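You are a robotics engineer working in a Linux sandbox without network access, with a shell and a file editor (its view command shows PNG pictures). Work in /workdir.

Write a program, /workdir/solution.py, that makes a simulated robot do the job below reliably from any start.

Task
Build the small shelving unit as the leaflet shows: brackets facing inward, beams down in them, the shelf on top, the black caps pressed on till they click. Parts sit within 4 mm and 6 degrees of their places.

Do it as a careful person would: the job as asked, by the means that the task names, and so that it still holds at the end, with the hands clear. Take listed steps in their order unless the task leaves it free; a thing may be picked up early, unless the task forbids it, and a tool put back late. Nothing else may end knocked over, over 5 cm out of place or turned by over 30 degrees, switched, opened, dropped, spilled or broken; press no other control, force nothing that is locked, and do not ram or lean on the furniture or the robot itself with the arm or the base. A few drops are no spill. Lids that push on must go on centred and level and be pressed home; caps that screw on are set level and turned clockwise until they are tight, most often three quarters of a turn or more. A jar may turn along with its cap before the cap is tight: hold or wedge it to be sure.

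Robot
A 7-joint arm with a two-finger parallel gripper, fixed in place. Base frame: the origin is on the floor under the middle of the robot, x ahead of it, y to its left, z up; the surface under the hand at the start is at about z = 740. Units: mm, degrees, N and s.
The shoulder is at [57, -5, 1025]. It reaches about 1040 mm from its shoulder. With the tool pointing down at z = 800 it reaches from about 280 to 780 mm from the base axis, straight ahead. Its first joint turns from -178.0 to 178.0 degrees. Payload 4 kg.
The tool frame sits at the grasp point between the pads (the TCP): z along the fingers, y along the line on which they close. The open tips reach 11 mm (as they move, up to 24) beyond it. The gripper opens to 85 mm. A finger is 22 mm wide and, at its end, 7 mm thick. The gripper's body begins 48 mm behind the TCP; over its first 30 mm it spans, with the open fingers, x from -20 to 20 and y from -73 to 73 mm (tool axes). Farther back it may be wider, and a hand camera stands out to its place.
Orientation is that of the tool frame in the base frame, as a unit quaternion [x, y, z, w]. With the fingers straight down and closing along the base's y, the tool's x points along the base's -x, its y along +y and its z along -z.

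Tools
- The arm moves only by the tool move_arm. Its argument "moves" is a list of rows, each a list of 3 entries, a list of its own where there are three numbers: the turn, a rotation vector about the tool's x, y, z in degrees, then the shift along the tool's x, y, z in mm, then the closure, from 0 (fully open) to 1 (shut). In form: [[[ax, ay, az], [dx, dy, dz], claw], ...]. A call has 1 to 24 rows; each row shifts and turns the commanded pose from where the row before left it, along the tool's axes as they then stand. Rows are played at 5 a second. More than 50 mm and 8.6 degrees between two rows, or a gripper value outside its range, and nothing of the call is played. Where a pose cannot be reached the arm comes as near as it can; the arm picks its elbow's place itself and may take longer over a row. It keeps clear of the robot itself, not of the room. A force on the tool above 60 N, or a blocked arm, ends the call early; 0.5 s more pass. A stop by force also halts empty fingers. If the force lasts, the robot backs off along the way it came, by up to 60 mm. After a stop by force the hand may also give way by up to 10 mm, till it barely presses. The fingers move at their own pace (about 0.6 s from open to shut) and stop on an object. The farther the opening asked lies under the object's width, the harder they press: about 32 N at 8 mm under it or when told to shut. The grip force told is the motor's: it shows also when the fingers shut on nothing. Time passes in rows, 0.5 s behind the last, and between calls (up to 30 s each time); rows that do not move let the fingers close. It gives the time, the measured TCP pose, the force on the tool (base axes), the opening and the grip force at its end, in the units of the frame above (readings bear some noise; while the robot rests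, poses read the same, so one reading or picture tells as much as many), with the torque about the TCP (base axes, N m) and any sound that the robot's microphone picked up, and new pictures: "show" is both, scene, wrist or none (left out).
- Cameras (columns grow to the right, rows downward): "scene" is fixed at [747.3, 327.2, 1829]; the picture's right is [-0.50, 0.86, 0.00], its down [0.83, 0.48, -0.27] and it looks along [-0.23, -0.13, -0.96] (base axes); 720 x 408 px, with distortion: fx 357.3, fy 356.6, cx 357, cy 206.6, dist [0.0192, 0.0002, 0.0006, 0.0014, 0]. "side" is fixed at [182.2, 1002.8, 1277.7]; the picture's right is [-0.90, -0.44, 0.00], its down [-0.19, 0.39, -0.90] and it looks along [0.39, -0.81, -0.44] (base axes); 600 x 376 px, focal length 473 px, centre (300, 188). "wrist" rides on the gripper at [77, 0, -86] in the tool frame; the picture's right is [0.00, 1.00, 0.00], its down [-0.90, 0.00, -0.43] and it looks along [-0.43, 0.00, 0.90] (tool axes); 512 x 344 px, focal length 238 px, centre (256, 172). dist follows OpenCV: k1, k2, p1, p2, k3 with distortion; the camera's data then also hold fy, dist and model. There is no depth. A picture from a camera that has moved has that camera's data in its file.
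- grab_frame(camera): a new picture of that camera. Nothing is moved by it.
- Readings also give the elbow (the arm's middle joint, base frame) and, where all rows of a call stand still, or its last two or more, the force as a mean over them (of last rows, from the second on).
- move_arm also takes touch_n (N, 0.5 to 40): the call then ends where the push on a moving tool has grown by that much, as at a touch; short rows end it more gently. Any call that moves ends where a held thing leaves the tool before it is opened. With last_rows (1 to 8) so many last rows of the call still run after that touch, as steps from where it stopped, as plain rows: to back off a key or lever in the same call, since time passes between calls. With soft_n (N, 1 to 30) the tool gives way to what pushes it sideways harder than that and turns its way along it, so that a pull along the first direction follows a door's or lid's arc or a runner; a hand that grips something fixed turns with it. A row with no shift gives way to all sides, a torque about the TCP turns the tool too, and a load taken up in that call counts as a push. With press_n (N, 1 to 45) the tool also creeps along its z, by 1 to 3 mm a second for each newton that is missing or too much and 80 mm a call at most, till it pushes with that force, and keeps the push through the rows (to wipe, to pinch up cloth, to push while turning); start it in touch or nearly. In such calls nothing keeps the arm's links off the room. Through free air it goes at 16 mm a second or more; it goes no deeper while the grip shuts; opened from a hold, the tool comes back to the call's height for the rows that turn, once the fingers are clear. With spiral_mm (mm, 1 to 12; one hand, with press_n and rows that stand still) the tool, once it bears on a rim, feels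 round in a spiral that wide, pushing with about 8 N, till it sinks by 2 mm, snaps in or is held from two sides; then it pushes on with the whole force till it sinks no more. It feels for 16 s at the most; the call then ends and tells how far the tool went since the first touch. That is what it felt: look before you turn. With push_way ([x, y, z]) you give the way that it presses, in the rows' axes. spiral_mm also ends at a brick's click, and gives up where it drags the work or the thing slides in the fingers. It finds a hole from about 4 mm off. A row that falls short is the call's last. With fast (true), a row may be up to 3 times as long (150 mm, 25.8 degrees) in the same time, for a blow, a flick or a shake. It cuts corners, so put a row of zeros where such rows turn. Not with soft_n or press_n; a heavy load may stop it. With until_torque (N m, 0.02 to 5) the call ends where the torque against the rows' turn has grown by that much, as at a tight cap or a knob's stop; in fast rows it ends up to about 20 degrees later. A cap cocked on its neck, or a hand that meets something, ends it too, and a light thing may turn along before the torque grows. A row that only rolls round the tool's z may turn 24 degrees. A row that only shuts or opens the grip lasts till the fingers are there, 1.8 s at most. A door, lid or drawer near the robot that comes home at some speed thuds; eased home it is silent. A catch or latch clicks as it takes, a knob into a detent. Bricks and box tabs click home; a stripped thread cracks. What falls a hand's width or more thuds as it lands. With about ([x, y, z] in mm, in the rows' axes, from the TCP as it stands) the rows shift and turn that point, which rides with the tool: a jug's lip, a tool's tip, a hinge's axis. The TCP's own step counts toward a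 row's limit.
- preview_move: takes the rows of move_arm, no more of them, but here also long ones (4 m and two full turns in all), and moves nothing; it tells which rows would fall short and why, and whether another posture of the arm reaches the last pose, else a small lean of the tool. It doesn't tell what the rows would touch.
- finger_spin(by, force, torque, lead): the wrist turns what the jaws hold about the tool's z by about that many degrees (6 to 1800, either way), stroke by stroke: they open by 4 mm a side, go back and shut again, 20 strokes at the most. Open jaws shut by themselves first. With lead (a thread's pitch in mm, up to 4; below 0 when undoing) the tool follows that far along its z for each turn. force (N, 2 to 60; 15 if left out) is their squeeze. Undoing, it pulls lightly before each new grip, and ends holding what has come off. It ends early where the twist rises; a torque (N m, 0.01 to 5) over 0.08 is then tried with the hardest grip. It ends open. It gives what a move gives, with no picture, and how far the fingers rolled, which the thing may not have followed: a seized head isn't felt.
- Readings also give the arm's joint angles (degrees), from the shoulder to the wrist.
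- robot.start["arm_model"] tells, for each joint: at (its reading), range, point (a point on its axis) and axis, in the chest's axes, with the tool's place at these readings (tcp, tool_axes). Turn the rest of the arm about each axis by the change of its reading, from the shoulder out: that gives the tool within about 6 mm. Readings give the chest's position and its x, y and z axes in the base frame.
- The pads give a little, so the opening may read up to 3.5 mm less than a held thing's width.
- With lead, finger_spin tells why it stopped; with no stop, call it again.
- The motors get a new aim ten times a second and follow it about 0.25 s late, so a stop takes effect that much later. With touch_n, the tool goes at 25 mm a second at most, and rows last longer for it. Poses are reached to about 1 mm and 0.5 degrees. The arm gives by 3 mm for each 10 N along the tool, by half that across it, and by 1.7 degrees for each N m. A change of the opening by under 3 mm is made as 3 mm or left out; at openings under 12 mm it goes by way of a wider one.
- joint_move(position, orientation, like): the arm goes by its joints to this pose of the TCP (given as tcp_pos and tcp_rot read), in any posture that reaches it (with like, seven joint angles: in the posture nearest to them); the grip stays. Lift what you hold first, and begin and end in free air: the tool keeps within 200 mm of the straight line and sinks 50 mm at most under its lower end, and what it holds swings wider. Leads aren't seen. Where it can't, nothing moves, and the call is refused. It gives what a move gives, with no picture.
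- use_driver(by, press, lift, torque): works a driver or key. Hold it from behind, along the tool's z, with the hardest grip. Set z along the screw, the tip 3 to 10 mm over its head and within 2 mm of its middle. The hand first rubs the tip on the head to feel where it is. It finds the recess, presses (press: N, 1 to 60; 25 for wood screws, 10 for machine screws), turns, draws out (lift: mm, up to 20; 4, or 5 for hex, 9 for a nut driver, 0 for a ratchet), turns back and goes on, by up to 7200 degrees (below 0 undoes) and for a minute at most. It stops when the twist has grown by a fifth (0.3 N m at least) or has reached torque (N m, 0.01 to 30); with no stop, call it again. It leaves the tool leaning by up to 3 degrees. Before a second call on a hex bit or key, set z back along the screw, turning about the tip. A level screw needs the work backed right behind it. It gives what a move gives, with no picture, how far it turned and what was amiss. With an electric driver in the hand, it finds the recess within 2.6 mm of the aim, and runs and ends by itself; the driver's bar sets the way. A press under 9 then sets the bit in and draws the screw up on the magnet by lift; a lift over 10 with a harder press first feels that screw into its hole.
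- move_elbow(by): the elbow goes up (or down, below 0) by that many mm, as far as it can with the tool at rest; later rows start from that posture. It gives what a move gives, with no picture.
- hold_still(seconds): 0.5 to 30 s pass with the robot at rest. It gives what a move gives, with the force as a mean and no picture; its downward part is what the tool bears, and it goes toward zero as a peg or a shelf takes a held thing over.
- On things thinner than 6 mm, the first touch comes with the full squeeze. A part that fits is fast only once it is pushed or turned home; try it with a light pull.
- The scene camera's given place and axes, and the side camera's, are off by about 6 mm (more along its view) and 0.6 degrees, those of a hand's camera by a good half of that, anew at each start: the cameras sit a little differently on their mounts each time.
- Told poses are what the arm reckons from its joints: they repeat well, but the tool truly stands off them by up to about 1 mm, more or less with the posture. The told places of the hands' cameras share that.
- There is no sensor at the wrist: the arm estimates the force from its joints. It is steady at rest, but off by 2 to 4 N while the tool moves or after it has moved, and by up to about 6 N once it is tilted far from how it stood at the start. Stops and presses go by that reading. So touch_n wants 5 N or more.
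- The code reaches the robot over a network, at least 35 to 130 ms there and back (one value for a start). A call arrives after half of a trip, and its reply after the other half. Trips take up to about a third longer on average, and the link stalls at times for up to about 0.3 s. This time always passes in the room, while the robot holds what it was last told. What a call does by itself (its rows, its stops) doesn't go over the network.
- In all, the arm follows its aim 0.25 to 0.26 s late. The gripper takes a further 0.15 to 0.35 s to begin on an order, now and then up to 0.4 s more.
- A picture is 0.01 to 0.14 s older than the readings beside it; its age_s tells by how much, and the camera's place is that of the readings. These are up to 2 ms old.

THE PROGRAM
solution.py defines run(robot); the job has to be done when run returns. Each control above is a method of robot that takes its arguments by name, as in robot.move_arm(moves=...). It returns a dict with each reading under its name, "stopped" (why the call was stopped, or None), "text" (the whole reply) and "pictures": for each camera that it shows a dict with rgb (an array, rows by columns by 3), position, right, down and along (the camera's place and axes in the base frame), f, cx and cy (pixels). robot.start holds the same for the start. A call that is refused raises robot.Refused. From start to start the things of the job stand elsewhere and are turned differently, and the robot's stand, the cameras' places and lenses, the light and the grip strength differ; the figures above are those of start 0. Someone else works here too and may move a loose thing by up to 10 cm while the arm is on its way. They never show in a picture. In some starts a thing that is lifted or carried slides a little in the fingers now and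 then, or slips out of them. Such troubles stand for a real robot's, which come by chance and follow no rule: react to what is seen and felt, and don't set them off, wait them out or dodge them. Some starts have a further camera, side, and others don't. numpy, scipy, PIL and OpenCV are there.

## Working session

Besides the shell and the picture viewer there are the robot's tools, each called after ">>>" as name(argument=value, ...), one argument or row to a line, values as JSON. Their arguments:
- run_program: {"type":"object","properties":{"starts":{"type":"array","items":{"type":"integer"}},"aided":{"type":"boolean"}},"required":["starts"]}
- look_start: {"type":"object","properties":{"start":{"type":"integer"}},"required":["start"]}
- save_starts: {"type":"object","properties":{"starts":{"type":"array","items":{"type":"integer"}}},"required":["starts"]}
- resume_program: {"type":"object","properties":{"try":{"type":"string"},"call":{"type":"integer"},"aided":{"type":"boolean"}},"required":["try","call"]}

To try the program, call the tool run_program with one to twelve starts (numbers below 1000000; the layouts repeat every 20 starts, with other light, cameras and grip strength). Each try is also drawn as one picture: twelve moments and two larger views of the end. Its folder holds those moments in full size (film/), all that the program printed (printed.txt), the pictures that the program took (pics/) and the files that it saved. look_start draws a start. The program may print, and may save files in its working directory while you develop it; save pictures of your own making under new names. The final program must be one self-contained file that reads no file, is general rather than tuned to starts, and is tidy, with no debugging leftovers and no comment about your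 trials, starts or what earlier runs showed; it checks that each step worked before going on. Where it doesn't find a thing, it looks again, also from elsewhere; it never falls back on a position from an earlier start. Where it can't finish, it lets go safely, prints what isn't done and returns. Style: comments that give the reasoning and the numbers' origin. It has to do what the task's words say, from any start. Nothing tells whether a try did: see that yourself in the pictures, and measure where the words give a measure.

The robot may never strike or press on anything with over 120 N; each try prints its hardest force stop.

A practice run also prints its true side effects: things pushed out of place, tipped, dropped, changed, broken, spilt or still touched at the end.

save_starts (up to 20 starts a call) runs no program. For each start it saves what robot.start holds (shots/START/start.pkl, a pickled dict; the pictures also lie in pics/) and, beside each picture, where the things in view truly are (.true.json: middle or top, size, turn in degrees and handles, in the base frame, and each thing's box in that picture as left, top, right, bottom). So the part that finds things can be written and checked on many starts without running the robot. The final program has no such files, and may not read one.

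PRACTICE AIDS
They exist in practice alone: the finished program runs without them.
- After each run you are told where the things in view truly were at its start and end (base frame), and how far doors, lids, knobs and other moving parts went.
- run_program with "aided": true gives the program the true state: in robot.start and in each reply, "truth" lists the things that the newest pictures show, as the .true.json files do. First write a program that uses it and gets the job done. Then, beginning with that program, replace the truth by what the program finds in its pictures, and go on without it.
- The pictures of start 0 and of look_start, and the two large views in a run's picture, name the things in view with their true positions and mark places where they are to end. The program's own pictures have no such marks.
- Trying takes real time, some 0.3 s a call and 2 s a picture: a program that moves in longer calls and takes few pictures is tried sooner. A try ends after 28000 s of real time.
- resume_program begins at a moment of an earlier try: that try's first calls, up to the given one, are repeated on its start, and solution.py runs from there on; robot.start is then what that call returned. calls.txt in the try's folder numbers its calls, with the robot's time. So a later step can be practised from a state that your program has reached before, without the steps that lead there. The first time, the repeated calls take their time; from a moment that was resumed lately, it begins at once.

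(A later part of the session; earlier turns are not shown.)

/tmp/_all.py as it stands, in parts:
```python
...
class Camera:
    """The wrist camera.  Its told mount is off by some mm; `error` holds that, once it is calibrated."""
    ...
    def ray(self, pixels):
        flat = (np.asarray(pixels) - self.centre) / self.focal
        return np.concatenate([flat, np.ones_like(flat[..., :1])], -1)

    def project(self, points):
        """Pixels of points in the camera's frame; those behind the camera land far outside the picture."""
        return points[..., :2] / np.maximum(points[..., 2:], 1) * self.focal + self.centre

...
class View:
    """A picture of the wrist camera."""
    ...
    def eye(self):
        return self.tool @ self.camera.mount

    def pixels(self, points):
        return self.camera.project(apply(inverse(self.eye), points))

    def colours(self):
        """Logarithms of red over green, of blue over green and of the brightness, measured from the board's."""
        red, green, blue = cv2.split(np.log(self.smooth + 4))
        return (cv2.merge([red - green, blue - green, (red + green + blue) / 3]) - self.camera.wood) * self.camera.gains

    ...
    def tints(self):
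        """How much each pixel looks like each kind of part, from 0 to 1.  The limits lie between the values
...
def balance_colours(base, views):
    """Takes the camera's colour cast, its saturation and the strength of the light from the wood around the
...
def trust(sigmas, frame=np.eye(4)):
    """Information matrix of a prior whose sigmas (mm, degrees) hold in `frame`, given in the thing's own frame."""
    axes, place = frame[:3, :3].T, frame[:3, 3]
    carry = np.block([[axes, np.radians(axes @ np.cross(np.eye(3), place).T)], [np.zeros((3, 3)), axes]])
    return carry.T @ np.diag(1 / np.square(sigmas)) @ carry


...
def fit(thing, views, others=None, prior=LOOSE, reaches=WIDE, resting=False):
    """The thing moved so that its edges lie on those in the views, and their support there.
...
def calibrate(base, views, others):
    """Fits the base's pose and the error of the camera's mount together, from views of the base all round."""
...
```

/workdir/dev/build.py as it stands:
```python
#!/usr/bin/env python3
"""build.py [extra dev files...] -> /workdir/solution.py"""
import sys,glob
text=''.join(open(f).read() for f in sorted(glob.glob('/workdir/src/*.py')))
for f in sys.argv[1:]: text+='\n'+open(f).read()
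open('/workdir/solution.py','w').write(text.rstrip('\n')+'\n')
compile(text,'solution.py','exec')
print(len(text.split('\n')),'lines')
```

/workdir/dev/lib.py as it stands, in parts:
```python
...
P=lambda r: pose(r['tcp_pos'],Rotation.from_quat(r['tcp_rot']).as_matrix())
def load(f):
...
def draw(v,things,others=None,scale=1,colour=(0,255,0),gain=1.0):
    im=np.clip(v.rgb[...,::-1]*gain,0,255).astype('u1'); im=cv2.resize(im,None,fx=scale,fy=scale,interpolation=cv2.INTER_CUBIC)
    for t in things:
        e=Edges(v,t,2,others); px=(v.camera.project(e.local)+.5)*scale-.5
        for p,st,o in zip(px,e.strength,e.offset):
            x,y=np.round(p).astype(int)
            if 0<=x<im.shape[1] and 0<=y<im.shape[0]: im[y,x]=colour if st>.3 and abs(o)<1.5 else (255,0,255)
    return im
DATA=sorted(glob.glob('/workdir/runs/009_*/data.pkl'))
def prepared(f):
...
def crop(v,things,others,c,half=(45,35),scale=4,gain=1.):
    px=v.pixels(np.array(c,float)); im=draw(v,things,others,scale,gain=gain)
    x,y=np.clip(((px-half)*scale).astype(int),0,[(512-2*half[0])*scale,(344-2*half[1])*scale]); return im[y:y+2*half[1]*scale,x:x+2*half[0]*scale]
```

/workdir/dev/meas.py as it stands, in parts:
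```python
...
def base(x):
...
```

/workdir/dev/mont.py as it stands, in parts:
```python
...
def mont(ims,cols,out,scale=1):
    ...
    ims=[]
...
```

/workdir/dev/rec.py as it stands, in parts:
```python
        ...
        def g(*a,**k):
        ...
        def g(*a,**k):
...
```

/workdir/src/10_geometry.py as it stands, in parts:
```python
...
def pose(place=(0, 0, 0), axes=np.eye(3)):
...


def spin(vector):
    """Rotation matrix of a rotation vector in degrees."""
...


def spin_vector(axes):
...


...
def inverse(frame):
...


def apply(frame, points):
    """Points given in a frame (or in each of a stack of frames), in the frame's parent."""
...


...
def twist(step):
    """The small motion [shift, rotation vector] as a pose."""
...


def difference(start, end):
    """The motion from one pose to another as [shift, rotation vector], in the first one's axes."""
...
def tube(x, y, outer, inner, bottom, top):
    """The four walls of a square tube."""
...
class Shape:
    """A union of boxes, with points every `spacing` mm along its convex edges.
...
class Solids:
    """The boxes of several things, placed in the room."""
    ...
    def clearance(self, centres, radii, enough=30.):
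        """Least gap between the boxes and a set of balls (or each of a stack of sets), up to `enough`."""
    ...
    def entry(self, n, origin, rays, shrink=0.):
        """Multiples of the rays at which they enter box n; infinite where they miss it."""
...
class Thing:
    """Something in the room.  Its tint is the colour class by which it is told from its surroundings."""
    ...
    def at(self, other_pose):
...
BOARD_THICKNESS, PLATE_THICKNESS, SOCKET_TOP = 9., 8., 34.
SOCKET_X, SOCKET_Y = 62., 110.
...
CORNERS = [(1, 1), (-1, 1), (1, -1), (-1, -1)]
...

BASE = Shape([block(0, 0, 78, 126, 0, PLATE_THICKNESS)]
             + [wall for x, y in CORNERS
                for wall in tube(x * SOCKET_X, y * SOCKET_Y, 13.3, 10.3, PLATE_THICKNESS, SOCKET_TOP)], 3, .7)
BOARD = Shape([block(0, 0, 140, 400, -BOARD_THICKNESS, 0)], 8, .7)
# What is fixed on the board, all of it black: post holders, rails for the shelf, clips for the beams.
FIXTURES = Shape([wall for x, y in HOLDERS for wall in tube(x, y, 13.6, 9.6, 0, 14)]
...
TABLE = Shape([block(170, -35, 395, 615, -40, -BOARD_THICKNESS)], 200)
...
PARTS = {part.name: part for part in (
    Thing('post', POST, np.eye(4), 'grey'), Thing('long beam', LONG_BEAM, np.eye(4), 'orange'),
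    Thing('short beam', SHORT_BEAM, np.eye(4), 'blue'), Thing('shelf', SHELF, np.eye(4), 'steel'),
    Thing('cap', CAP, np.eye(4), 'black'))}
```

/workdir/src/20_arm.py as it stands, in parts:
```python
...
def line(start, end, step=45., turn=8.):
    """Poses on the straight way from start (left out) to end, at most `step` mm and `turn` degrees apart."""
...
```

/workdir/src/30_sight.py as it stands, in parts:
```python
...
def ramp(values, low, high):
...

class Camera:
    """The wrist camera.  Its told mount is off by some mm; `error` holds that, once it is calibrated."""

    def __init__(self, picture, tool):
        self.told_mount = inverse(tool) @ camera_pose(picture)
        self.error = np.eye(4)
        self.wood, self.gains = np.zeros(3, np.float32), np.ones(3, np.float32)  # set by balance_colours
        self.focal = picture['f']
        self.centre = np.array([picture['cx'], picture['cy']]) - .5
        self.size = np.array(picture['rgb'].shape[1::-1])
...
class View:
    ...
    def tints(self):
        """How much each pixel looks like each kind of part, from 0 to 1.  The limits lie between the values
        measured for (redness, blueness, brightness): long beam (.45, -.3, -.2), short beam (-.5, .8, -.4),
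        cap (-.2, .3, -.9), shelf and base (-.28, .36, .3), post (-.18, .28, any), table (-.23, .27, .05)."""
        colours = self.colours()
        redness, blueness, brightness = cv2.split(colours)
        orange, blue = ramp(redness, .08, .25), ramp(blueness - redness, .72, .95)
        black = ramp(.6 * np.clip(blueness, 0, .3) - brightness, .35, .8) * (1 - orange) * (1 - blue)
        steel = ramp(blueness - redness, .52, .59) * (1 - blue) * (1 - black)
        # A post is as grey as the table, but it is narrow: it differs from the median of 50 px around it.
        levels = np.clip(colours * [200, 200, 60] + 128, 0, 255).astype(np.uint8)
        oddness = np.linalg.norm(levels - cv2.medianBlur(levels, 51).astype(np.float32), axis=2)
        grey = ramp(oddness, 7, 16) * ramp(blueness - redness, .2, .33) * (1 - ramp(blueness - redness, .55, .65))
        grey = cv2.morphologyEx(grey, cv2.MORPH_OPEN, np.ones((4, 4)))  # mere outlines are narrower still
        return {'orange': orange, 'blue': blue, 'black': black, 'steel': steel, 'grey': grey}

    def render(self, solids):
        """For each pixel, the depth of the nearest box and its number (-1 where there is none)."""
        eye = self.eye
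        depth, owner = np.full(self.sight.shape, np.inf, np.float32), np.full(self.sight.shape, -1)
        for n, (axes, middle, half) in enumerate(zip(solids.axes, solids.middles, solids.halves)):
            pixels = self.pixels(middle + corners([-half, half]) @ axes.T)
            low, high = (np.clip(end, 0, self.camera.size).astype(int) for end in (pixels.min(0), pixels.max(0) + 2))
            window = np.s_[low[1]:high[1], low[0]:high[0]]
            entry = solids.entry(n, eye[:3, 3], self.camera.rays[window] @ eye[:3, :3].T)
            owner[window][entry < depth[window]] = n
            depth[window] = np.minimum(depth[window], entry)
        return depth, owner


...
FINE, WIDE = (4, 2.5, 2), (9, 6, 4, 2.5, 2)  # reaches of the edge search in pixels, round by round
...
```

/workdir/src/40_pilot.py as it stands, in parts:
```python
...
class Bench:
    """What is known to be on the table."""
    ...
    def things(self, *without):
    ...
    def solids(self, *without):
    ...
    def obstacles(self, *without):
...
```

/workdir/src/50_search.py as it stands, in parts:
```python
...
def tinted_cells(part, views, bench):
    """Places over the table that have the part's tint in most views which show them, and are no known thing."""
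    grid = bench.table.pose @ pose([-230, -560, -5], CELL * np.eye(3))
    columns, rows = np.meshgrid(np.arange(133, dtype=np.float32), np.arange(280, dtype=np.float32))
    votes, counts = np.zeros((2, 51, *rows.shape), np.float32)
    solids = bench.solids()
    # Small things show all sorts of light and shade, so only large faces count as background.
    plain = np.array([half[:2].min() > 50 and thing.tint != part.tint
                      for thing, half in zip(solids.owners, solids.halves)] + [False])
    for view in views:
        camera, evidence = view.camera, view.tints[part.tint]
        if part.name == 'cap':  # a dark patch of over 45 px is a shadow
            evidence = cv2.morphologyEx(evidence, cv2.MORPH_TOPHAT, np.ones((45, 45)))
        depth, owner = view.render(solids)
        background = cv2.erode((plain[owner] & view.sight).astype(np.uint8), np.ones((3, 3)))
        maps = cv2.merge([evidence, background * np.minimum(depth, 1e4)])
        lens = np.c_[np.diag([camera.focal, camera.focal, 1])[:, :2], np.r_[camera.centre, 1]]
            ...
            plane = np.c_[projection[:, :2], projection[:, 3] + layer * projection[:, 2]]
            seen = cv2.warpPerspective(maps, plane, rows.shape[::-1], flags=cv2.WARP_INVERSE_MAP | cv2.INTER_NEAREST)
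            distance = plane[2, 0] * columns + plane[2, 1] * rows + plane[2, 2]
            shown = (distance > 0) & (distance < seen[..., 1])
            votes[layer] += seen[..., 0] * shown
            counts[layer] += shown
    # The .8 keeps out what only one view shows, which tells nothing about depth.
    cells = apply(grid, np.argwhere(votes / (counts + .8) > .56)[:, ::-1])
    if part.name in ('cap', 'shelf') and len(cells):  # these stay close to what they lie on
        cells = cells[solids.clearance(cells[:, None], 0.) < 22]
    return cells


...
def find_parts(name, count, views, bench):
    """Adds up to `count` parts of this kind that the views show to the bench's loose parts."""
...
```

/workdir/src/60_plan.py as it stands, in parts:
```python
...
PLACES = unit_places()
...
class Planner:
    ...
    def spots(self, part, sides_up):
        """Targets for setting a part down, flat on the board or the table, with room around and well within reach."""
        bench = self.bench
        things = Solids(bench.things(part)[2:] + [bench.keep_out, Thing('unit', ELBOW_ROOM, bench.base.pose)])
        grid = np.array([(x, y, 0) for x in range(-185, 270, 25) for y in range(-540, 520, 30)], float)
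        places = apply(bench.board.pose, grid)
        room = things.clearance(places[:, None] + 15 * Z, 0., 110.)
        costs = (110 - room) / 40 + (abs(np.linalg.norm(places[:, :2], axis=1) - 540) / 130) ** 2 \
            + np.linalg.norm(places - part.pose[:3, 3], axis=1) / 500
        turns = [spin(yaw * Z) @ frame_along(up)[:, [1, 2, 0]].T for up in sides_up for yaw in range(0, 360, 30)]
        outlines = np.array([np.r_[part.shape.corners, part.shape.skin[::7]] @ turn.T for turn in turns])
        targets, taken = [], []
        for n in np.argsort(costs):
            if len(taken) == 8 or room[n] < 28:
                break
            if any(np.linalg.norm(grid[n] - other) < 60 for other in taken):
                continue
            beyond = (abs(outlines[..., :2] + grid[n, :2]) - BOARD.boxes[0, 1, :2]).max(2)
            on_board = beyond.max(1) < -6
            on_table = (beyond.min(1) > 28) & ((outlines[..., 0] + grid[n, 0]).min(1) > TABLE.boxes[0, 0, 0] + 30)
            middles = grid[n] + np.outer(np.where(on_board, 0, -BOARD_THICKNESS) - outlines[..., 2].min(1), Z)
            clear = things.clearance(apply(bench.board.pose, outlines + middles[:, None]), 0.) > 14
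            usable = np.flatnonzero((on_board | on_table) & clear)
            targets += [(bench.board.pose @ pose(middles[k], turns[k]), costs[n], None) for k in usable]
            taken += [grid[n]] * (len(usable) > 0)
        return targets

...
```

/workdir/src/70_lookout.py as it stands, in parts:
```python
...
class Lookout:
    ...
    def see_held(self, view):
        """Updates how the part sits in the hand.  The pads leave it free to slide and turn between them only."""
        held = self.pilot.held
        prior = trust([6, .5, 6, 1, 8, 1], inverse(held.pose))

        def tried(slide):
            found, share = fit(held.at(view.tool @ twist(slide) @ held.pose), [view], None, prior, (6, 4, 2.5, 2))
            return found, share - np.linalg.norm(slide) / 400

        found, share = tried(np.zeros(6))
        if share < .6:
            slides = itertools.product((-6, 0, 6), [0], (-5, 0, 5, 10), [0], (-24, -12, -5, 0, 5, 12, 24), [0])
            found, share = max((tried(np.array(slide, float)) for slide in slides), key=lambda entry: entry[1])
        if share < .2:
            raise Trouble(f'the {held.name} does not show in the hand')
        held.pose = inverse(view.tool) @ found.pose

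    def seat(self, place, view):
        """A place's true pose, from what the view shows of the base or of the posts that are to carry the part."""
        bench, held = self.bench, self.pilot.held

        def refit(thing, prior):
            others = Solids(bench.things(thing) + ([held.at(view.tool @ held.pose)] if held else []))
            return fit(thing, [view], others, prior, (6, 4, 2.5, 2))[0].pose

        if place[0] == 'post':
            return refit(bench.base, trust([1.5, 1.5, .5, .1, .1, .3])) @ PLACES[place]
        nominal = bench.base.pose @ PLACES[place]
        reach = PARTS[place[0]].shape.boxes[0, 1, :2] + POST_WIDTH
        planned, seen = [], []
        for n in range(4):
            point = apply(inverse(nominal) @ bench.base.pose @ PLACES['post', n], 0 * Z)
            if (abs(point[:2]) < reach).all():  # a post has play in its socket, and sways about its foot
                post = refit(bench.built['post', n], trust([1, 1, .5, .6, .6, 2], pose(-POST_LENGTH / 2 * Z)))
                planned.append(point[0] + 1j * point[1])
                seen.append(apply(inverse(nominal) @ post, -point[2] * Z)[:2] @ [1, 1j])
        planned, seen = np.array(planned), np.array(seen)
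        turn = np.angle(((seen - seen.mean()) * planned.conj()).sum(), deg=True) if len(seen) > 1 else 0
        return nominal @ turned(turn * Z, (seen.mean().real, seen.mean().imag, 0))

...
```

```bash
cd /workdir/dev; cat >> lib.py <<'EOF'
class Rec:
    """a recorded run"""
    def __init__(s,name):
        s.dir=glob.glob(f'/workdir/runs/{name}*')[0]; D=pickle.load(open(s.dir+'/data.pkl','rb')); s.start=D['start']; s.E=D['views']
        s.cam=Camera(s.start['pictures']['wrist'],P(s.start)); s._v={}
        cal=[n for n,e in enumerate(s.E) if 'locate_base' in e['caller']]; V=[s.view(n) for n in cal[-9:]]
        b=Thing('base',BASE,s.E[cal[-1]]['base'],'steel'); bench=Bench(b.pose)
        b,_=calibrate(b,V[:5],bench.solids(bench.base)); balance_colours(b,V[:5]); b,s.share=calibrate(b,V,bench.solids(bench.base)); s.base=b
    def view(s,n):
        if n not in s._v:
            p=dict(s.E[n]['picture']); p['rgb']=cv2.imdecode(p['rgb'],1); s._v[n]=View(s.cam,p,s.E[n]['width'])
        return s._v[n]
    def bench(s,n):
        e=s.E[n]; b=Bench(e['board']); b.base=b.base.at(e['base']); b.loose=[PARTS[k].at(p) for k,p in e['loose']]; b.built={k:PARTS[k[0]].at(p) for k,p in e['built'].items()}
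        return b
    def held(s,n):
        h=s.E[n]['held']; return h and PARTS[h[0]].at(s.view(n).tool@h[1])
EOF
cat > s1.py <<'EOF'
from lib import *
R=Rec('011_start17'); ims=[]
for n in (18,19,47,48,49,50):
    v=R.view(n); b=R.bench(n); h=R.held(n)
    print(n,v.tool[:3,3],spin_vector(v.tool[:3,:3]@R.view(47).tool[:3,:3].T),R.E[n]['picture'].get('age_s'))
    im=draw(v,[h] if n<20 else [b.base],Solids(b.things(b.base)+[h]) if n>20 else None,1)
    ims.append(im)
mont(ims,3,'/tmp/a.png')
EOF
python3 s1.py
```

```text
18 [692.05  81.07 815.99] [  0.47  -0.18 -11.8 ] 0.018
19 [ 399.68 -446.59  792.04] [  0.27  -0.48 -30.05] 0.044
47 [500.87 170.79 950.62] [0. 0. 0.] 0.034
48 [503.16 170.24 950.72] [-0.    0.   -0.49] 0.031
49 [501.46 170.29 950.9 ] [-0.01  0.01  0.01] 0.04
50 [504.27 169.9  950.63] [ 0.47  0.14 -0.01] 0.016
```

View /tmp/a.png

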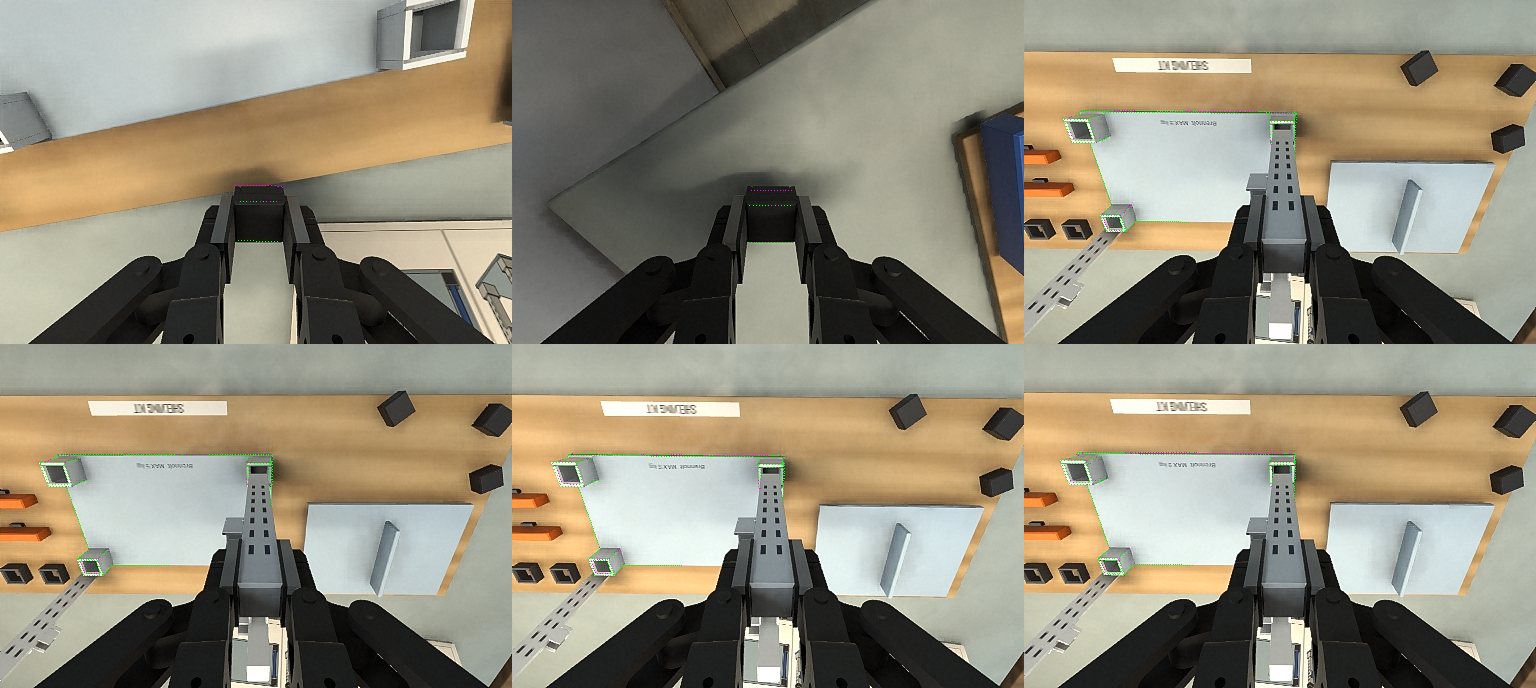

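```bash
cd /workdir/dev; cat > s2.py <<'EOF'
from lib import *
from scipy.optimize import least_squares
R=Rec('011_start17')
def flow(a,b):
    A,B=R.view(a),R.view(b); g=lambda v: cv2.cvtColor(v.rgb,cv2.COLOR_RGB2GRAY)
    m=cv2.erode((A.sight).astype('u1'),np.ones((25,25))); m[100:,225:290]=0
    p=cv2.goodFeaturesToTrack(g(A),200,.01,8,mask=m); q,st,err=cv2.calcOpticalFlowPyrLK(g(A),g(B),p,None,winSize=(15,15))
    p,q=p[:,0],q[:,0]; rays=R.cam.ray(p)@A.eye[:3,:3].T; pts=A.eye[:3,3]+rays*((755-A.eye[2,3])/rays[:,2:])
    res=lambda x: (R.cam.project(apply(inverse(B.tool@twist(x)@R.cam.mount),pts))-q).ravel()
    s=least_squares(res,np.zeros(6),loss='soft_l1',f_scale=.2); print(a,b,'told',difference(A.tool,B.tool),'extra',s.x,'rms %.2f -> %.2f'%(np.median(abs(res(np.zeros(6)))),np.median(abs(s.fun))),np.median(res(np.zeros(6)).reshape(-1,2),0))
for a,b in((39,40),(47,48),(48,49),(49,50),(47,49),(57,58),(58,59)): flow(a,b)
for n in (47,48,49,50):
    v=R.view(n); b=R.bench(n); h=R.held(n); S=Solids(b.things(b.base)+[h])
    for pr in ([1.5,1.5,.5,.1,.1,.3],[5,5,5,1,1,1]):
        f,sh=fit(b.base,[v],S,trust(pr),(6,4,2.5,2)); print(n,difference(b.base.pose,f.pose),round(sh,2),end=' | ')
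    print()
EOF
python3 s2.py
```

```text
39 40 told [-2.45  0.    1.45  0.19  0.76 -0.42] extra [-0.31  0.53 -0.24  0.07 -0.06  0.12] rms 0.56 -> 0.28 [-0.03  0.77]
47 48 told [-2.29 -0.57 -0.1   0.    0.01  0.49] extra [-0.03  0.29  0.37  0.03  0.02 -0.  ] rms 0.19 -> 0.16 [ 0.16 -0.11]
48 49 told [ 1.71  0.05 -0.18  0.01  0.   -0.5 ] extra [-0.1  -0.31 -0.3  -0.03  0.03  0.01] rms 0.23 -> 0.21 [-0.08  0.04]
49 50 told [-2.81 -0.4   0.26 -0.48  0.12  0.01] extra [ 0.04  0.12 -0.04  0.03 -0.   -0.01] rms 0.11 -> 0.11 [-0.04  0.01]
47 49 told [-0.58 -0.51 -0.28  0.01  0.01 -0.01] extra [ 0.14 -0.03  0.07 -0.03 -0.02 -0.01] rms 0.15 -> 0.14 [ 0.11 -0.06]
57 58 told [-3.68 -0.07 -2.64  0.14  0.41 -0.48] extra [ 0.37  0.63  0.21  0.1  -0.15 -0.05] rms 0.31 -> 0.29 [-0.   -0.04]
58 59 told [ 1.19  0.83  0.14  0.48 -0.13  0.5 ] extra [-0.25 -0.1   0.21 -0.05  0.08 -0.  ] rms 0.27 -> 0.25 [ 0.08 -0.13]
47 [ 0.63 -0.08 -0.14  0.02  0.01 -0.24] 0.8 | 47 [-0.13  0.09 -0.04 -0.01  0.2  -0.  ] 0.79 | 
48 [ 0.04  0.01  0.12 -0.01  0.01 -0.05] 0.81 | 48 [-0.16  0.14  0.43 -0.01  0.25 -0.04] 0.81 | 
49 [ 1.19 -0.39 -0.12  0.02  0.01 -0.32] 0.81 | 49 [-0.09 -0.06  0.08 -0.04  0.25 -0.  ] 0.8 | 
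50 [ 0.82 -0.29 -0.2   0.02  0.02 -0.24] 0.81 | 50 [ 0.27 -0.24 -0.43 -0.15  0.12 -0.03] 0.81 | 
```

```bash
cd /workdir/dev; cat > s3.py <<'EOF'
from lib import *
R=Rec('011_start17'); ims=[]
for n in (18,19):
    v=R.view(n); b=R.bench(n); h=R.held(n); print(R.E[n]['held'][1])
    ims.append(crop(v,[h],None,h.pose[:3,3],(45,40),6,2.))
    px=v.pixels(h.pose[:3,3]).astype(int); t=(v.tints['black']*255).astype('u1')[px[1]-40:px[1]+40,px[0]-45:px[0]+45]; s=v.sight[px[1]-40:px[1]+40,px[0]-45:px[0]+45]
    if n==18: ims.append(cv2.resize(np.dstack([t,t,t*s]),None,fx=6,fy=6,interpolation=0))
mont(ims,3,'/tmp/a.png')
for n,k in ((39,0),(40,0),(47,1),(48,1),(49,1),(50,1),(57,2),(58,2),(59,2)):
    v=R.view(n); b=R.bench(n); h=R.held(n); S=Solids(b.things(b.base)+[h])
    sock=Thing('s',Shape(tube(0,0,13.3,10.3,8,34),2,.7),b.base.pose@pose((CORNERS[k][0]*62,CORNERS[k][1]*110,0)))
    f,sh=fit(sock,[v],S,trust([1,1,.4,.1,.1,.3]),(3,2.5,2)); print(n,difference(sock.pose,f.pose),round(sh,2))
EOF
python3 s3.py
```

```text
[[-1.   -0.    0.    0.46]
 [-0.    1.   -0.    0.  ]
 [-0.   -0.   -1.   18.58]
 [ 0.    0.    0.    1.  ]]
[[-1.   -0.   -0.   -5.14]
 [-0.    1.   -0.   -0.01]
 [ 0.   -0.   -1.   23.86]
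 [ 0.    0.    0.    1.  ]]
39 [ 0.28 -0.11  0.01 -0.    0.    0.02] 0.78
40 [ 0.18 -0.18  0.01 -0.    0.    0.01] 0.75
47 [-0.2   0.24  0.   -0.   -0.    0.01] 0.78
48 [ 0.09  0.17  0.01 -0.   -0.    0.01] 0.77
49 [-0.2   0.09 -0.   -0.   -0.    0.01] 0.74
50 [ 0.    0.12  0.02 -0.    0.   -0.  ] 0.82
57 [ 0.32 -0.03 -0.01  0.    0.   -0.01] 0.58
58 [-0.21 -0.06  0.01  0.   -0.    0.  ] 0.55
59 [ 0.09 -0.36 -0.    0.    0.    0.  ] 0.56
```

View /tmp/a.png

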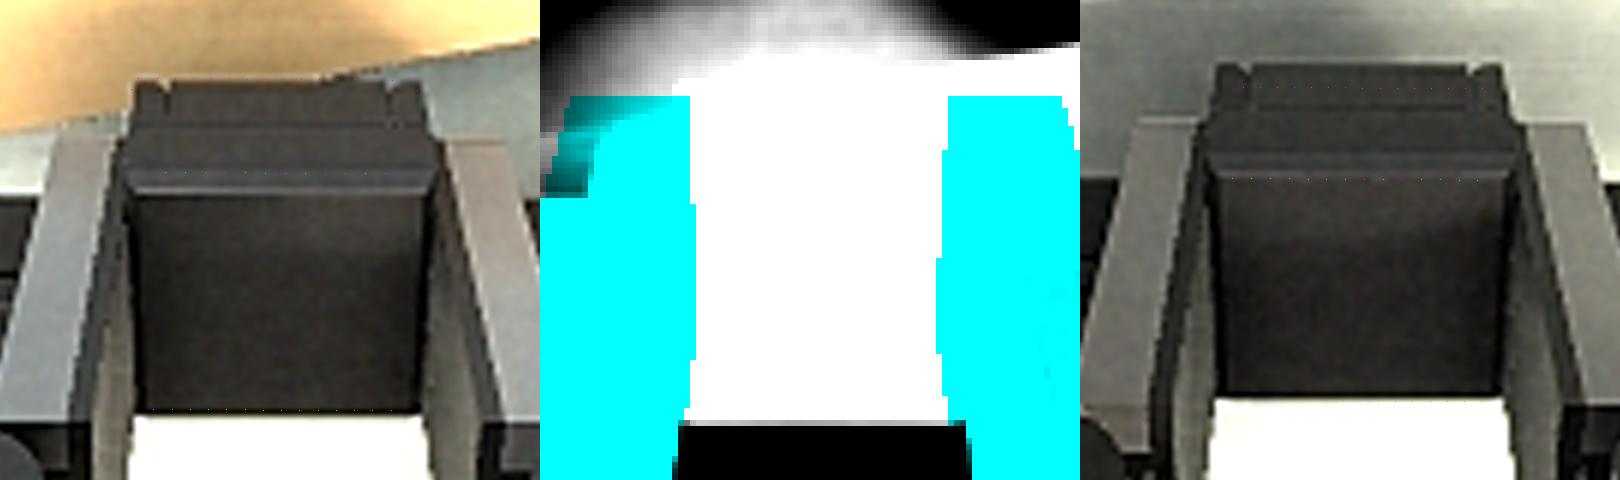

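```bash
cd /workdir; python3 - <<'EOF'
def sub(f,a,b,n=1):
    s=open(f).read(); assert a in s,(f,a); open(f,'w').write(s.replace(a,b,n))
f='src/30_sight.py'
sub(f,'''        black = ramp(.6 * np.clip(blueness, 0, .3) - brightness, .35, .8) * (1 - orange) * (1 - blue)
''','''        # Exposure and shade vary, so darkness is measured from the median of 130 px around.
        coarse = np.where(self.sight, brightness, np.median(brightness[self.sight]))[::4, ::4]
        around = cv2.medianBlur(np.clip(coarse * 60 + 128, 0, 255).astype(np.uint8), 33).astype(np.float32)
        darkness = (cv2.resize(around, brightness.shape[::-1]) - 128) / 60 - brightness
        black = ramp(.6 * np.clip(blueness, 0, .3) + darkness, .35, .8) * (1 - orange) * (1 - blue)
''')
EOF
cd dev; cat > s4.py <<'EOF'
from lib import *
R=Rec('011_start17'); ims=[]
for n in (24,26,28,29,30,18):
    v=R.view(n); ims.append(v.rgb[...,::-1]); 
    ims.append((np.dstack([v.tints['grey'],v.tints['grey'],v.tints['black']])*255*v.sight[...,None]).astype('u1'))
mont(ims,4,'/tmp/a.png',.75)
EOF
python3 s4.py; cat t7.py
```

```text
from lib import *
for f in DATA[int(sys.argv[1]):int(sys.argv[2])]:
    st,s,cam,V,truth,bench=prepared(f); t=time.time()
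    if len(V)<11: continue
    W=V[:11]; print('==',st)
    for x,y in HOLDERS:
        p,sc=fit(PARTS['post'].at(bench.board.pose@turned(-90*Z,(x,y,80))),W,bench.solids(),trust([2,2,.5,.5,.5,2]),FINE); bench.loose.append(p)
    for name,n in (('shelf',1),('long beam',2),('short beam',2),('cap',4)):
        find_parts(name,n,W,bench)
    R=rough(truth); out=[]
    for p in bench.loose[4:]:
        r=min(R,key=lambda r:np.linalg.norm(r.pose[:3,3]-p.pose[:3,3])); d=p.pose[:3,3]-r.pose[:3,3]
        out.append('%s %.1f/%.1f t%d/%d'%(p.name[:5],np.linalg.norm(d[:2]),d[2],round(lean(p.pose[:3,2])),r.tilt))
    print(' | '.join(out),round(time.time()-t))
    pickle.dump([(p.name,p.pose) for p in bench.loose],open(f'/tmp/loose{st}.pkl','wb'))
```

View /tmp/a.png

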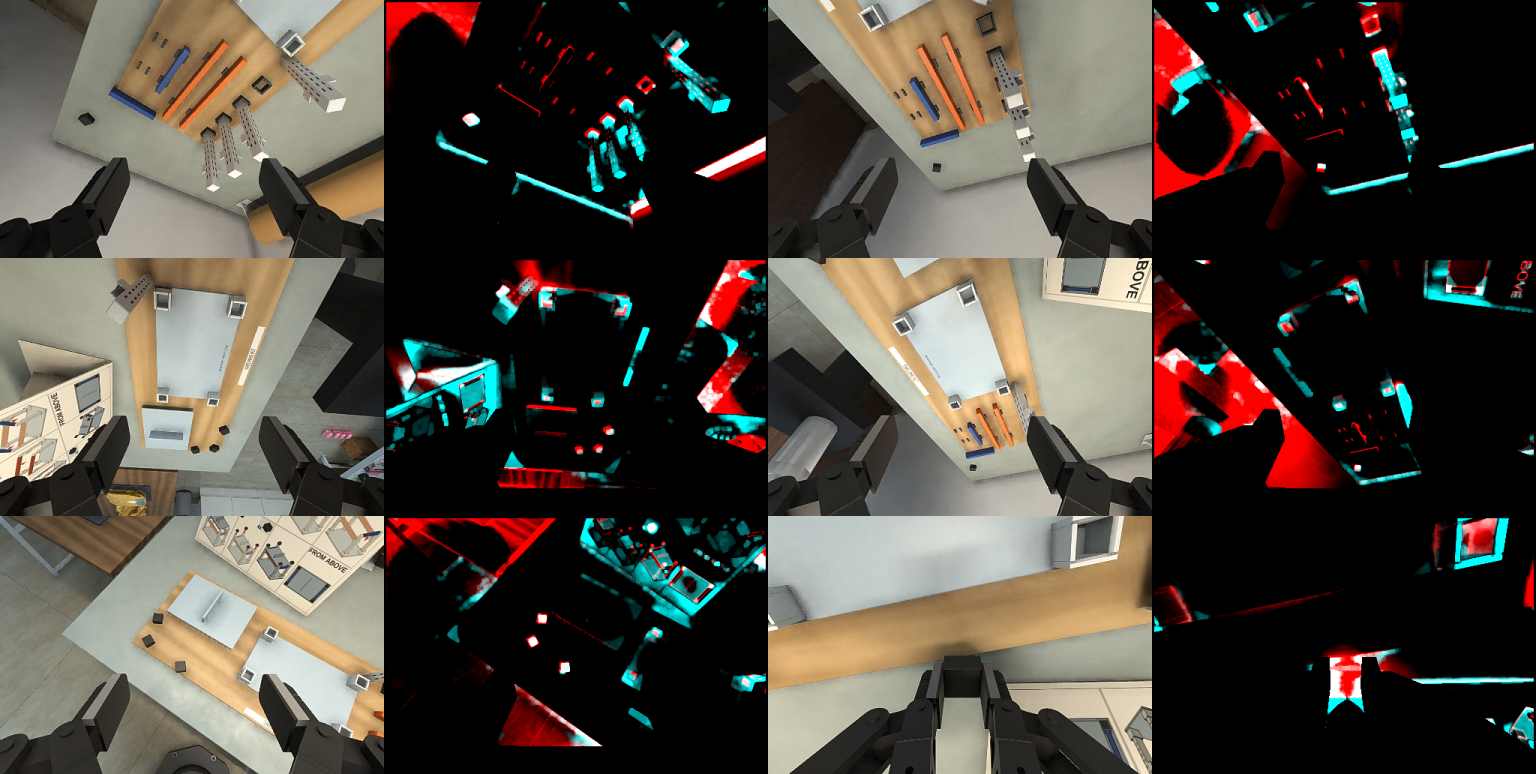

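```bash
cd /workdir/dev; cat > s5.py <<'EOF'
from lib import *
def slotted(v):
    redness,blueness,brightness=cv2.split(v.colours())
    raw=np.log(cv2.GaussianBlur(v.rgb.astype(np.float32).mean(2),(0,0),.6)+4)
    K=lambda n: cv2.getStructuringElement(cv2.MORPH_ELLIPSE,(n,n))
    # spots: dark against both sides in every direction
    lines=[np.ones((1,15),'u1'),np.ones((15,1),'u1'),np.eye(11,dtype='u1'),np.eye(11,dtype='u1')[::-1].copy()]
    spots=np.min([cv2.morphologyEx(raw,cv2.MORPH_CLOSE,k) for k in lines],0)-raw
    grey=ramp(blueness-redness,.15,.3)*(1-ramp(blueness-redness,.7,.9))
    noise=np.median(spots)
    s=ramp(spots,.04+3*noise,.1+5*noise)*grey
    return cv2.morphologyEx(cv2.dilate(s,K(5)),cv2.MORPH_CLOSE,K(15))
if __name__=='__main__':
  ims=[]
  R=Rec('011_start17')
  V=[R.view(n) for n in (24,28)]
  for f in DATA[:7]:
    st,s,cam,W,truth,bench=prepared(f)
    if len(W)>10: V.append(W[5+len(V)%3])
  for v in V[:8]:
    ims+= [v.rgb[...,::-1],np.dstack([(slotted(v)*255*v.sight).astype('u1')]*3)]
  mont(ims,4,'/tmp/a.png',.75)
EOF
python3 s5.py
```

```text
(no output)
```

View /tmp/a.png

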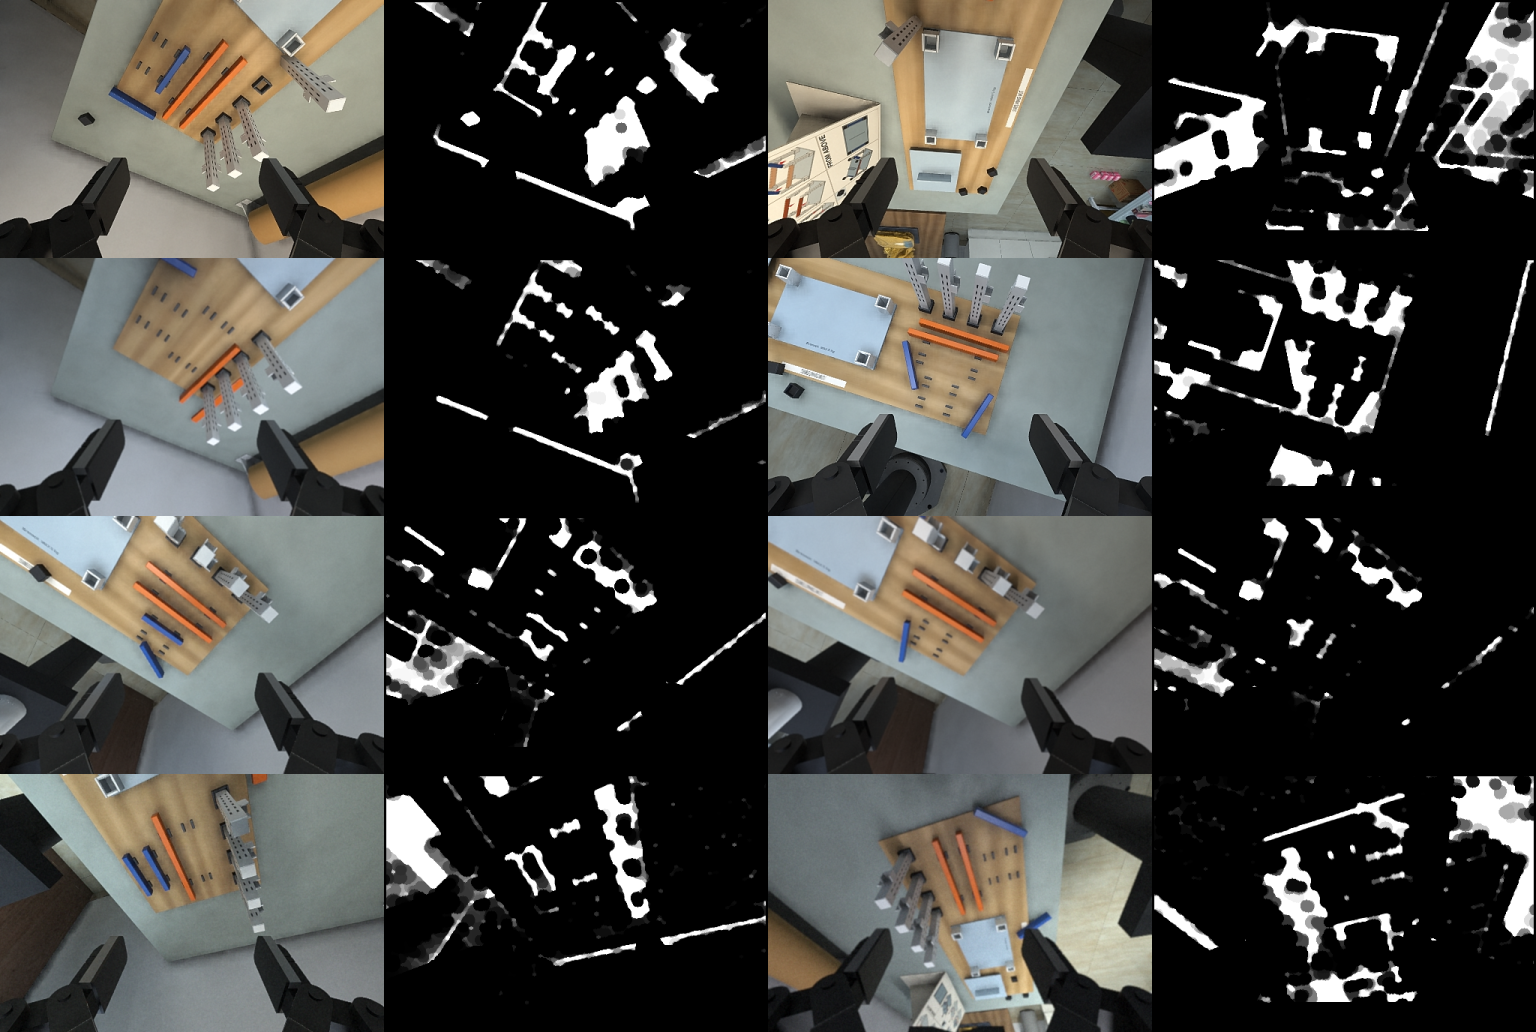

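```bash
cd /workdir; python3 - <<'EOF'
def sub(f,a,b,n=1):
    s=open(f).read(); assert a in s,(f,a); open(f,'w').write(s.replace(a,b,n))
f='src/30_sight.py'
s=open(f).read()
i=s.index("        # A post is as grey as the table"); j=s.index("    def render(")
s=s[:i]+'''        # A post is as grey as the table, but covered in slots: spots darker than both ends of any line across them.
        fine = np.log(cv2.GaussianBlur(self.rgb.astype(np.float32).mean(2), (0, 0), .6) + 4)
        spots = np.min([cv2.morphologyEx(fine, cv2.MORPH_BLACKHAT, stroke(angle)) for angle in range(0, 180, 15)], 0)
        grain = np.percentile(spots, 75)
        slots = ramp(spots, .04 + 2 * grain, .1 + 3 * grain) * ramp(blueness - redness, .15, .3) * (1 - blue)
        slotted = cv2.morphologyEx(cv2.dilate(slots, np.ones((5, 5))), cv2.MORPH_CLOSE, np.ones((13, 13)))
        return {'orange': orange, 'blue': blue, 'black': black, 'steel': steel, 'slotted': slotted}

'''+s[j:]
s=s.replace('''class Camera:
''','''def stroke(angle, half=9):
    """A straight line as a structuring element."""
    end = np.round(half * spin(angle * Z)[:2, 0]).astype(int)
    return cv2.line(np.zeros((2 * half + 1,) * 2, np.uint8), (half - end).tolist(), (half + end).tolist(), 1)


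class Camera:
''',1)
s=s.replace('''        colours = self.colours()
        redness, blueness, brightness = cv2.split(colours)
''','''        redness, blueness, brightness = cv2.split(self.colours())
''')
open(f,'w').write(s)
sub('src/10_geometry.py',"'grey')","'slotted')")
sub('src/10_geometry.py',"BOARD = Shape(","SOCKET = Shape(tube(0, 0, 13.3, 10.3, PLATE_THICKNESS, SOCKET_TOP), 2, .7)\nBOARD = Shape(")
sub('src/10_geometry.py','''             + [wall for x, y in CORNERS
                for wall in tube(x * SOCKET_X, y * SOCKET_Y, 13.3, 10.3, PLATE_THICKNESS, SOCKET_TOP)], 3, .7)
SOCKET = Shape(tube(0, 0, 13.3, 10.3, PLATE_THICKNESS, SOCKET_TOP), 2, .7)
''','''             + [wall + [x * SOCKET_X, y * SOCKET_Y, 0] for x, y in CORNERS for wall in SOCKET.boxes], 3, .7)
''')
sub('src/10_geometry.py',"BASE = Shape(","SOCKET = Shape(tube(0, 0, 13.3, 10.3, PLATE_THICKNESS, SOCKET_TOP), 2, .7)\nBASE = Shape(")
f='src/50_search.py'
sub(f,'''    if part.name in ('cap', 'shelf') and len(cells):''','''    if len(cells):  # the leaflet shows all the kit's colours
        cells = cells[Solids([bench.keep_out]).clearance(cells[:, None], 0.) > 0]
    if part.name in ('cap', 'shelf') and len(cells):''')
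f='src/70_lookout.py'
sub(f,'''            return refit(bench.base, trust([1.5, 1.5, .5, .1, .1, .3])) @ PLACES[place]
''','''            foot = PLACES[place][:3, 3] * [1, 1, 0]
            socket = refit(Thing('socket', SOCKET, bench.base.pose @ pose(foot)), trust([1, 1, .4, .1, .1, .3]))
            return socket @ pose(-foot) @ PLACES[place]
''')
sub(f,"return fit(thing, [view], others, prior, (6, 4, 2.5, 2))[0].pose","return fit(thing, [view], others, prior, FINE)[0].pose")
sub(f,'''        prior = trust([6, .5, 6, 1, 8, 1], inverse(held.pose))

        def tried(slide):
            found, share = fit(held.at(view.tool @ twist(slide) @ held.pose), [view], None, prior, (6, 4, 2.5, 2))
            return found, share - np.linalg.norm(slide) / 400

        found, share = tried(np.zeros(6))
        if share < .6:
            slides = itertools.product((-6, 0, 6), [0], (-5, 0, 5, 10), [0], (-24, -12, -5, 0, 5, 12, 24), [0])
            found, share = max((tried(np.array(slide, float)) for slide in slides), key=lambda entry: entry[1])
''','''
        def tried(slide, sigmas):
            start = Thing(held.name, held.shape, view.tool @ twist(slide) @ held.pose)  # tints fail in the hand's shade
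            found, share = fit(start, [view], None, trust(sigmas, inverse(held.pose)), FINE)
            return found, share - np.linalg.norm(slide) / 400

        # One view tells little about depth, so a slide is believed only where it fits clearly better.
        found, share = tried(np.zeros(6), [.6, .3, .6, .4, 2, .4])
        slides = itertools.product((-6, 0, 6), [0], (-5, 0, 5, 10), [0], (-24, -12, -5, 0, 5, 12, 24), [0])
        for slide in slides if share < .6 else [np.zeros(6)]:
            other, other_share = tried(np.array(slide, float), [3 if held.name != 'cap' else 1, .4, 4, .6, 6, .6])
            if other_share - .05 > share:
                found, share = other, other_share - .05
''')
f='src/60_plan.py'
sub(f,'''            on_table = (beyond.min(1) > 28) & ((outlines[..., 0] + grid[n, 0]).min(1) > TABLE.boxes[0, 0, 0] + 30)
''','''            on_table = beyond.min(1) > 28
''')
sub(f,"for x in range(-185, 270, 25) for y in range(-540, 520, 30)]","for x in range(-115, 270, 23) for y in range(-480, 481, 30)]")
EOF
cd dev; cat > s4.py <<'EOF'
from lib import *
R=Rec('011_start17'); ims=[]
V=[R.view(n) for n in (24,28,21,36)]
for f in DATA[:5]:
    st,s,cam,W,truth,bench=prepared(f)
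    if len(W)>10: V.append(W[5+len(V)%3])
for v in V[:8]:
    ims+= [v.rgb[...,::-1],np.dstack([(v.tints['slotted']*255*v.sight).astype('u1')]*3)]
mont(ims,4,'/tmp/a.png',.6)
b=R.bench(32); t=time.time(); b.loose=[p for p in b.loose]
W=[R.view(n) for n in range(24,33)]
c=tinted_cells(PARTS['post'],W,b); print(len(c))
find_parts('post',1,W,b); print(b.loose[-1].name,b.loose[-1].pose,time.time()-t)
EOF
python3 s4.py
```

```text
29686
cap [[   0.87    0.5     0.    403.72]
 [  -0.5     0.87   -0.   -450.31]
 [  -0.      0.      1.    747.51]
 [   0.      0.      0.      1.  ]] 7.808289051055908
```

View /tmp/a.png

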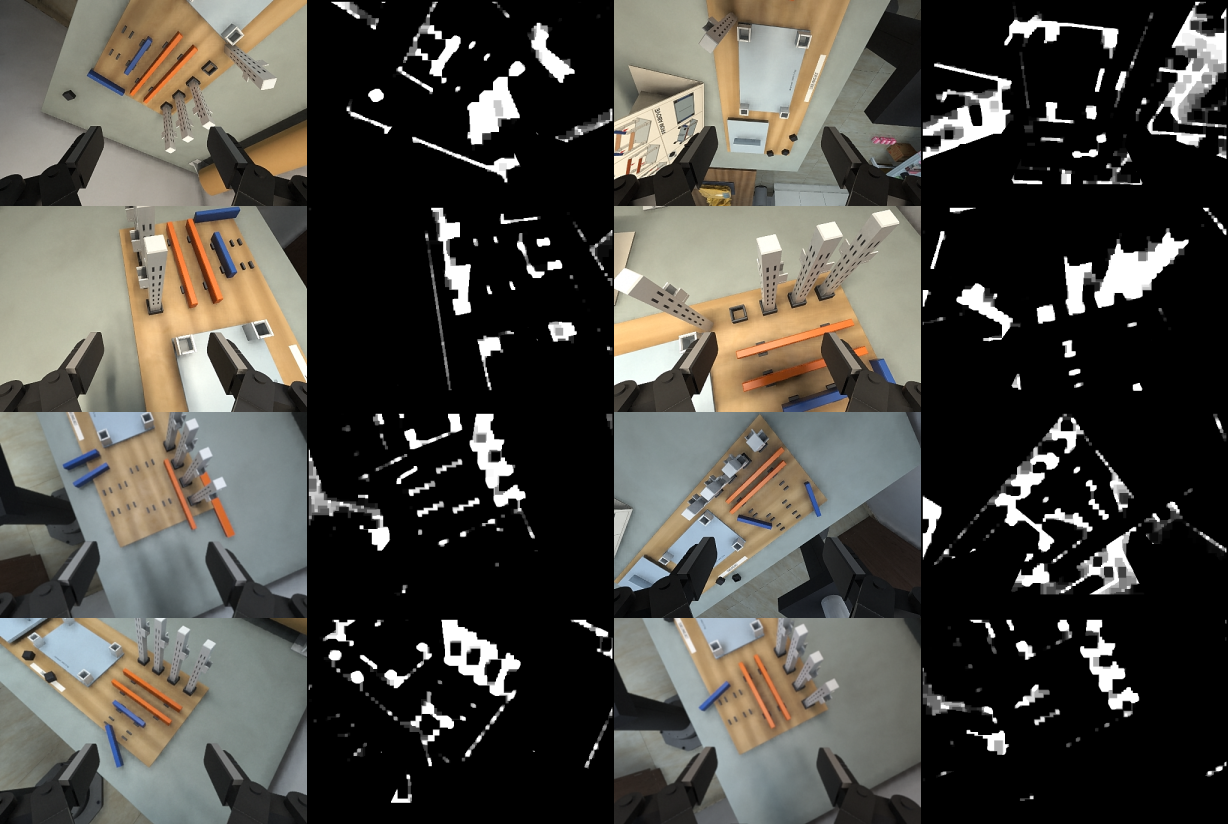

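```bash
cd /workdir; python3 - <<'EOF'
def sub(f,a,b,n=1):
    s=open(f).read(); assert a in s,(f,a); open(f,'w').write(s.replace(a,b,n))
f='src/50_search.py'
sub(f,'''    solids = bench.solids()
    # Small things show all sorts of light and shade, so only large faces count as background.
    plain = np.array([half[:2].min() > 50 and thing.tint != part.tint
''','''    solids = bench.obstacles()
    # Small things and the leaflet show all sorts of colours, so only large, plain faces count as background.
    plain = np.array([half[:2].min() > 50 and thing.tint != part.tint and thing is not bench.keep_out
''')
sub(f,'''    if len(cells):  # the leaflet shows all the kit's colours
        cells = cells[Solids([bench.keep_out]).clearance(cells[:, None], 0.) > 0]
''','')
EOF
cd dev; cat > s4.py <<'EOF'
from lib import *
R=Rec('011_start17'); ims=[]
b=R.bench(32); t=time.time()
W=[R.view(n) for n in range(24,33)]
c=tinted_cells(PARTS['post'],W,b); print(len(c))
c=apply(inverse(b.board.pose),c)
im=np.zeros((2,280,600),'u1')
for x,y,z in c: im[0,int((300-x)/2),int((600-y)/2)]=max(im[0,int((300-x)/2),int((600-y)/2)],60+z); im[1,int((300-z)/2),int((600-y)/2)]=255
cv2.imwrite('/tmp/a.png',cv2.dilate(np.hstack(im),np.ones((2,2))))
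find_parts('post',1,W,b); print(b.loose[-1].name,b.loose[-1].pose,time.time()-t)
EOF
python3 s4.py
```

```text
2969
post [[  0.77   0.64  -0.   653.35]
 [ -0.64   0.77  -0.   -69.93]
 [  0.     0.     1.   829.62]
 [  0.     0.     0.     1.  ]] 6.167697429656982
```

View /tmp/a.png

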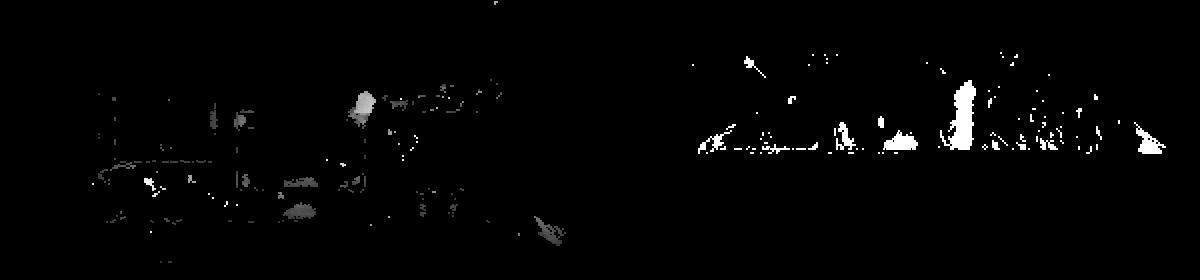

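```bash
cd /workdir; python3 dev/build.py dev/rec.py
```

```text
1823 lines
```

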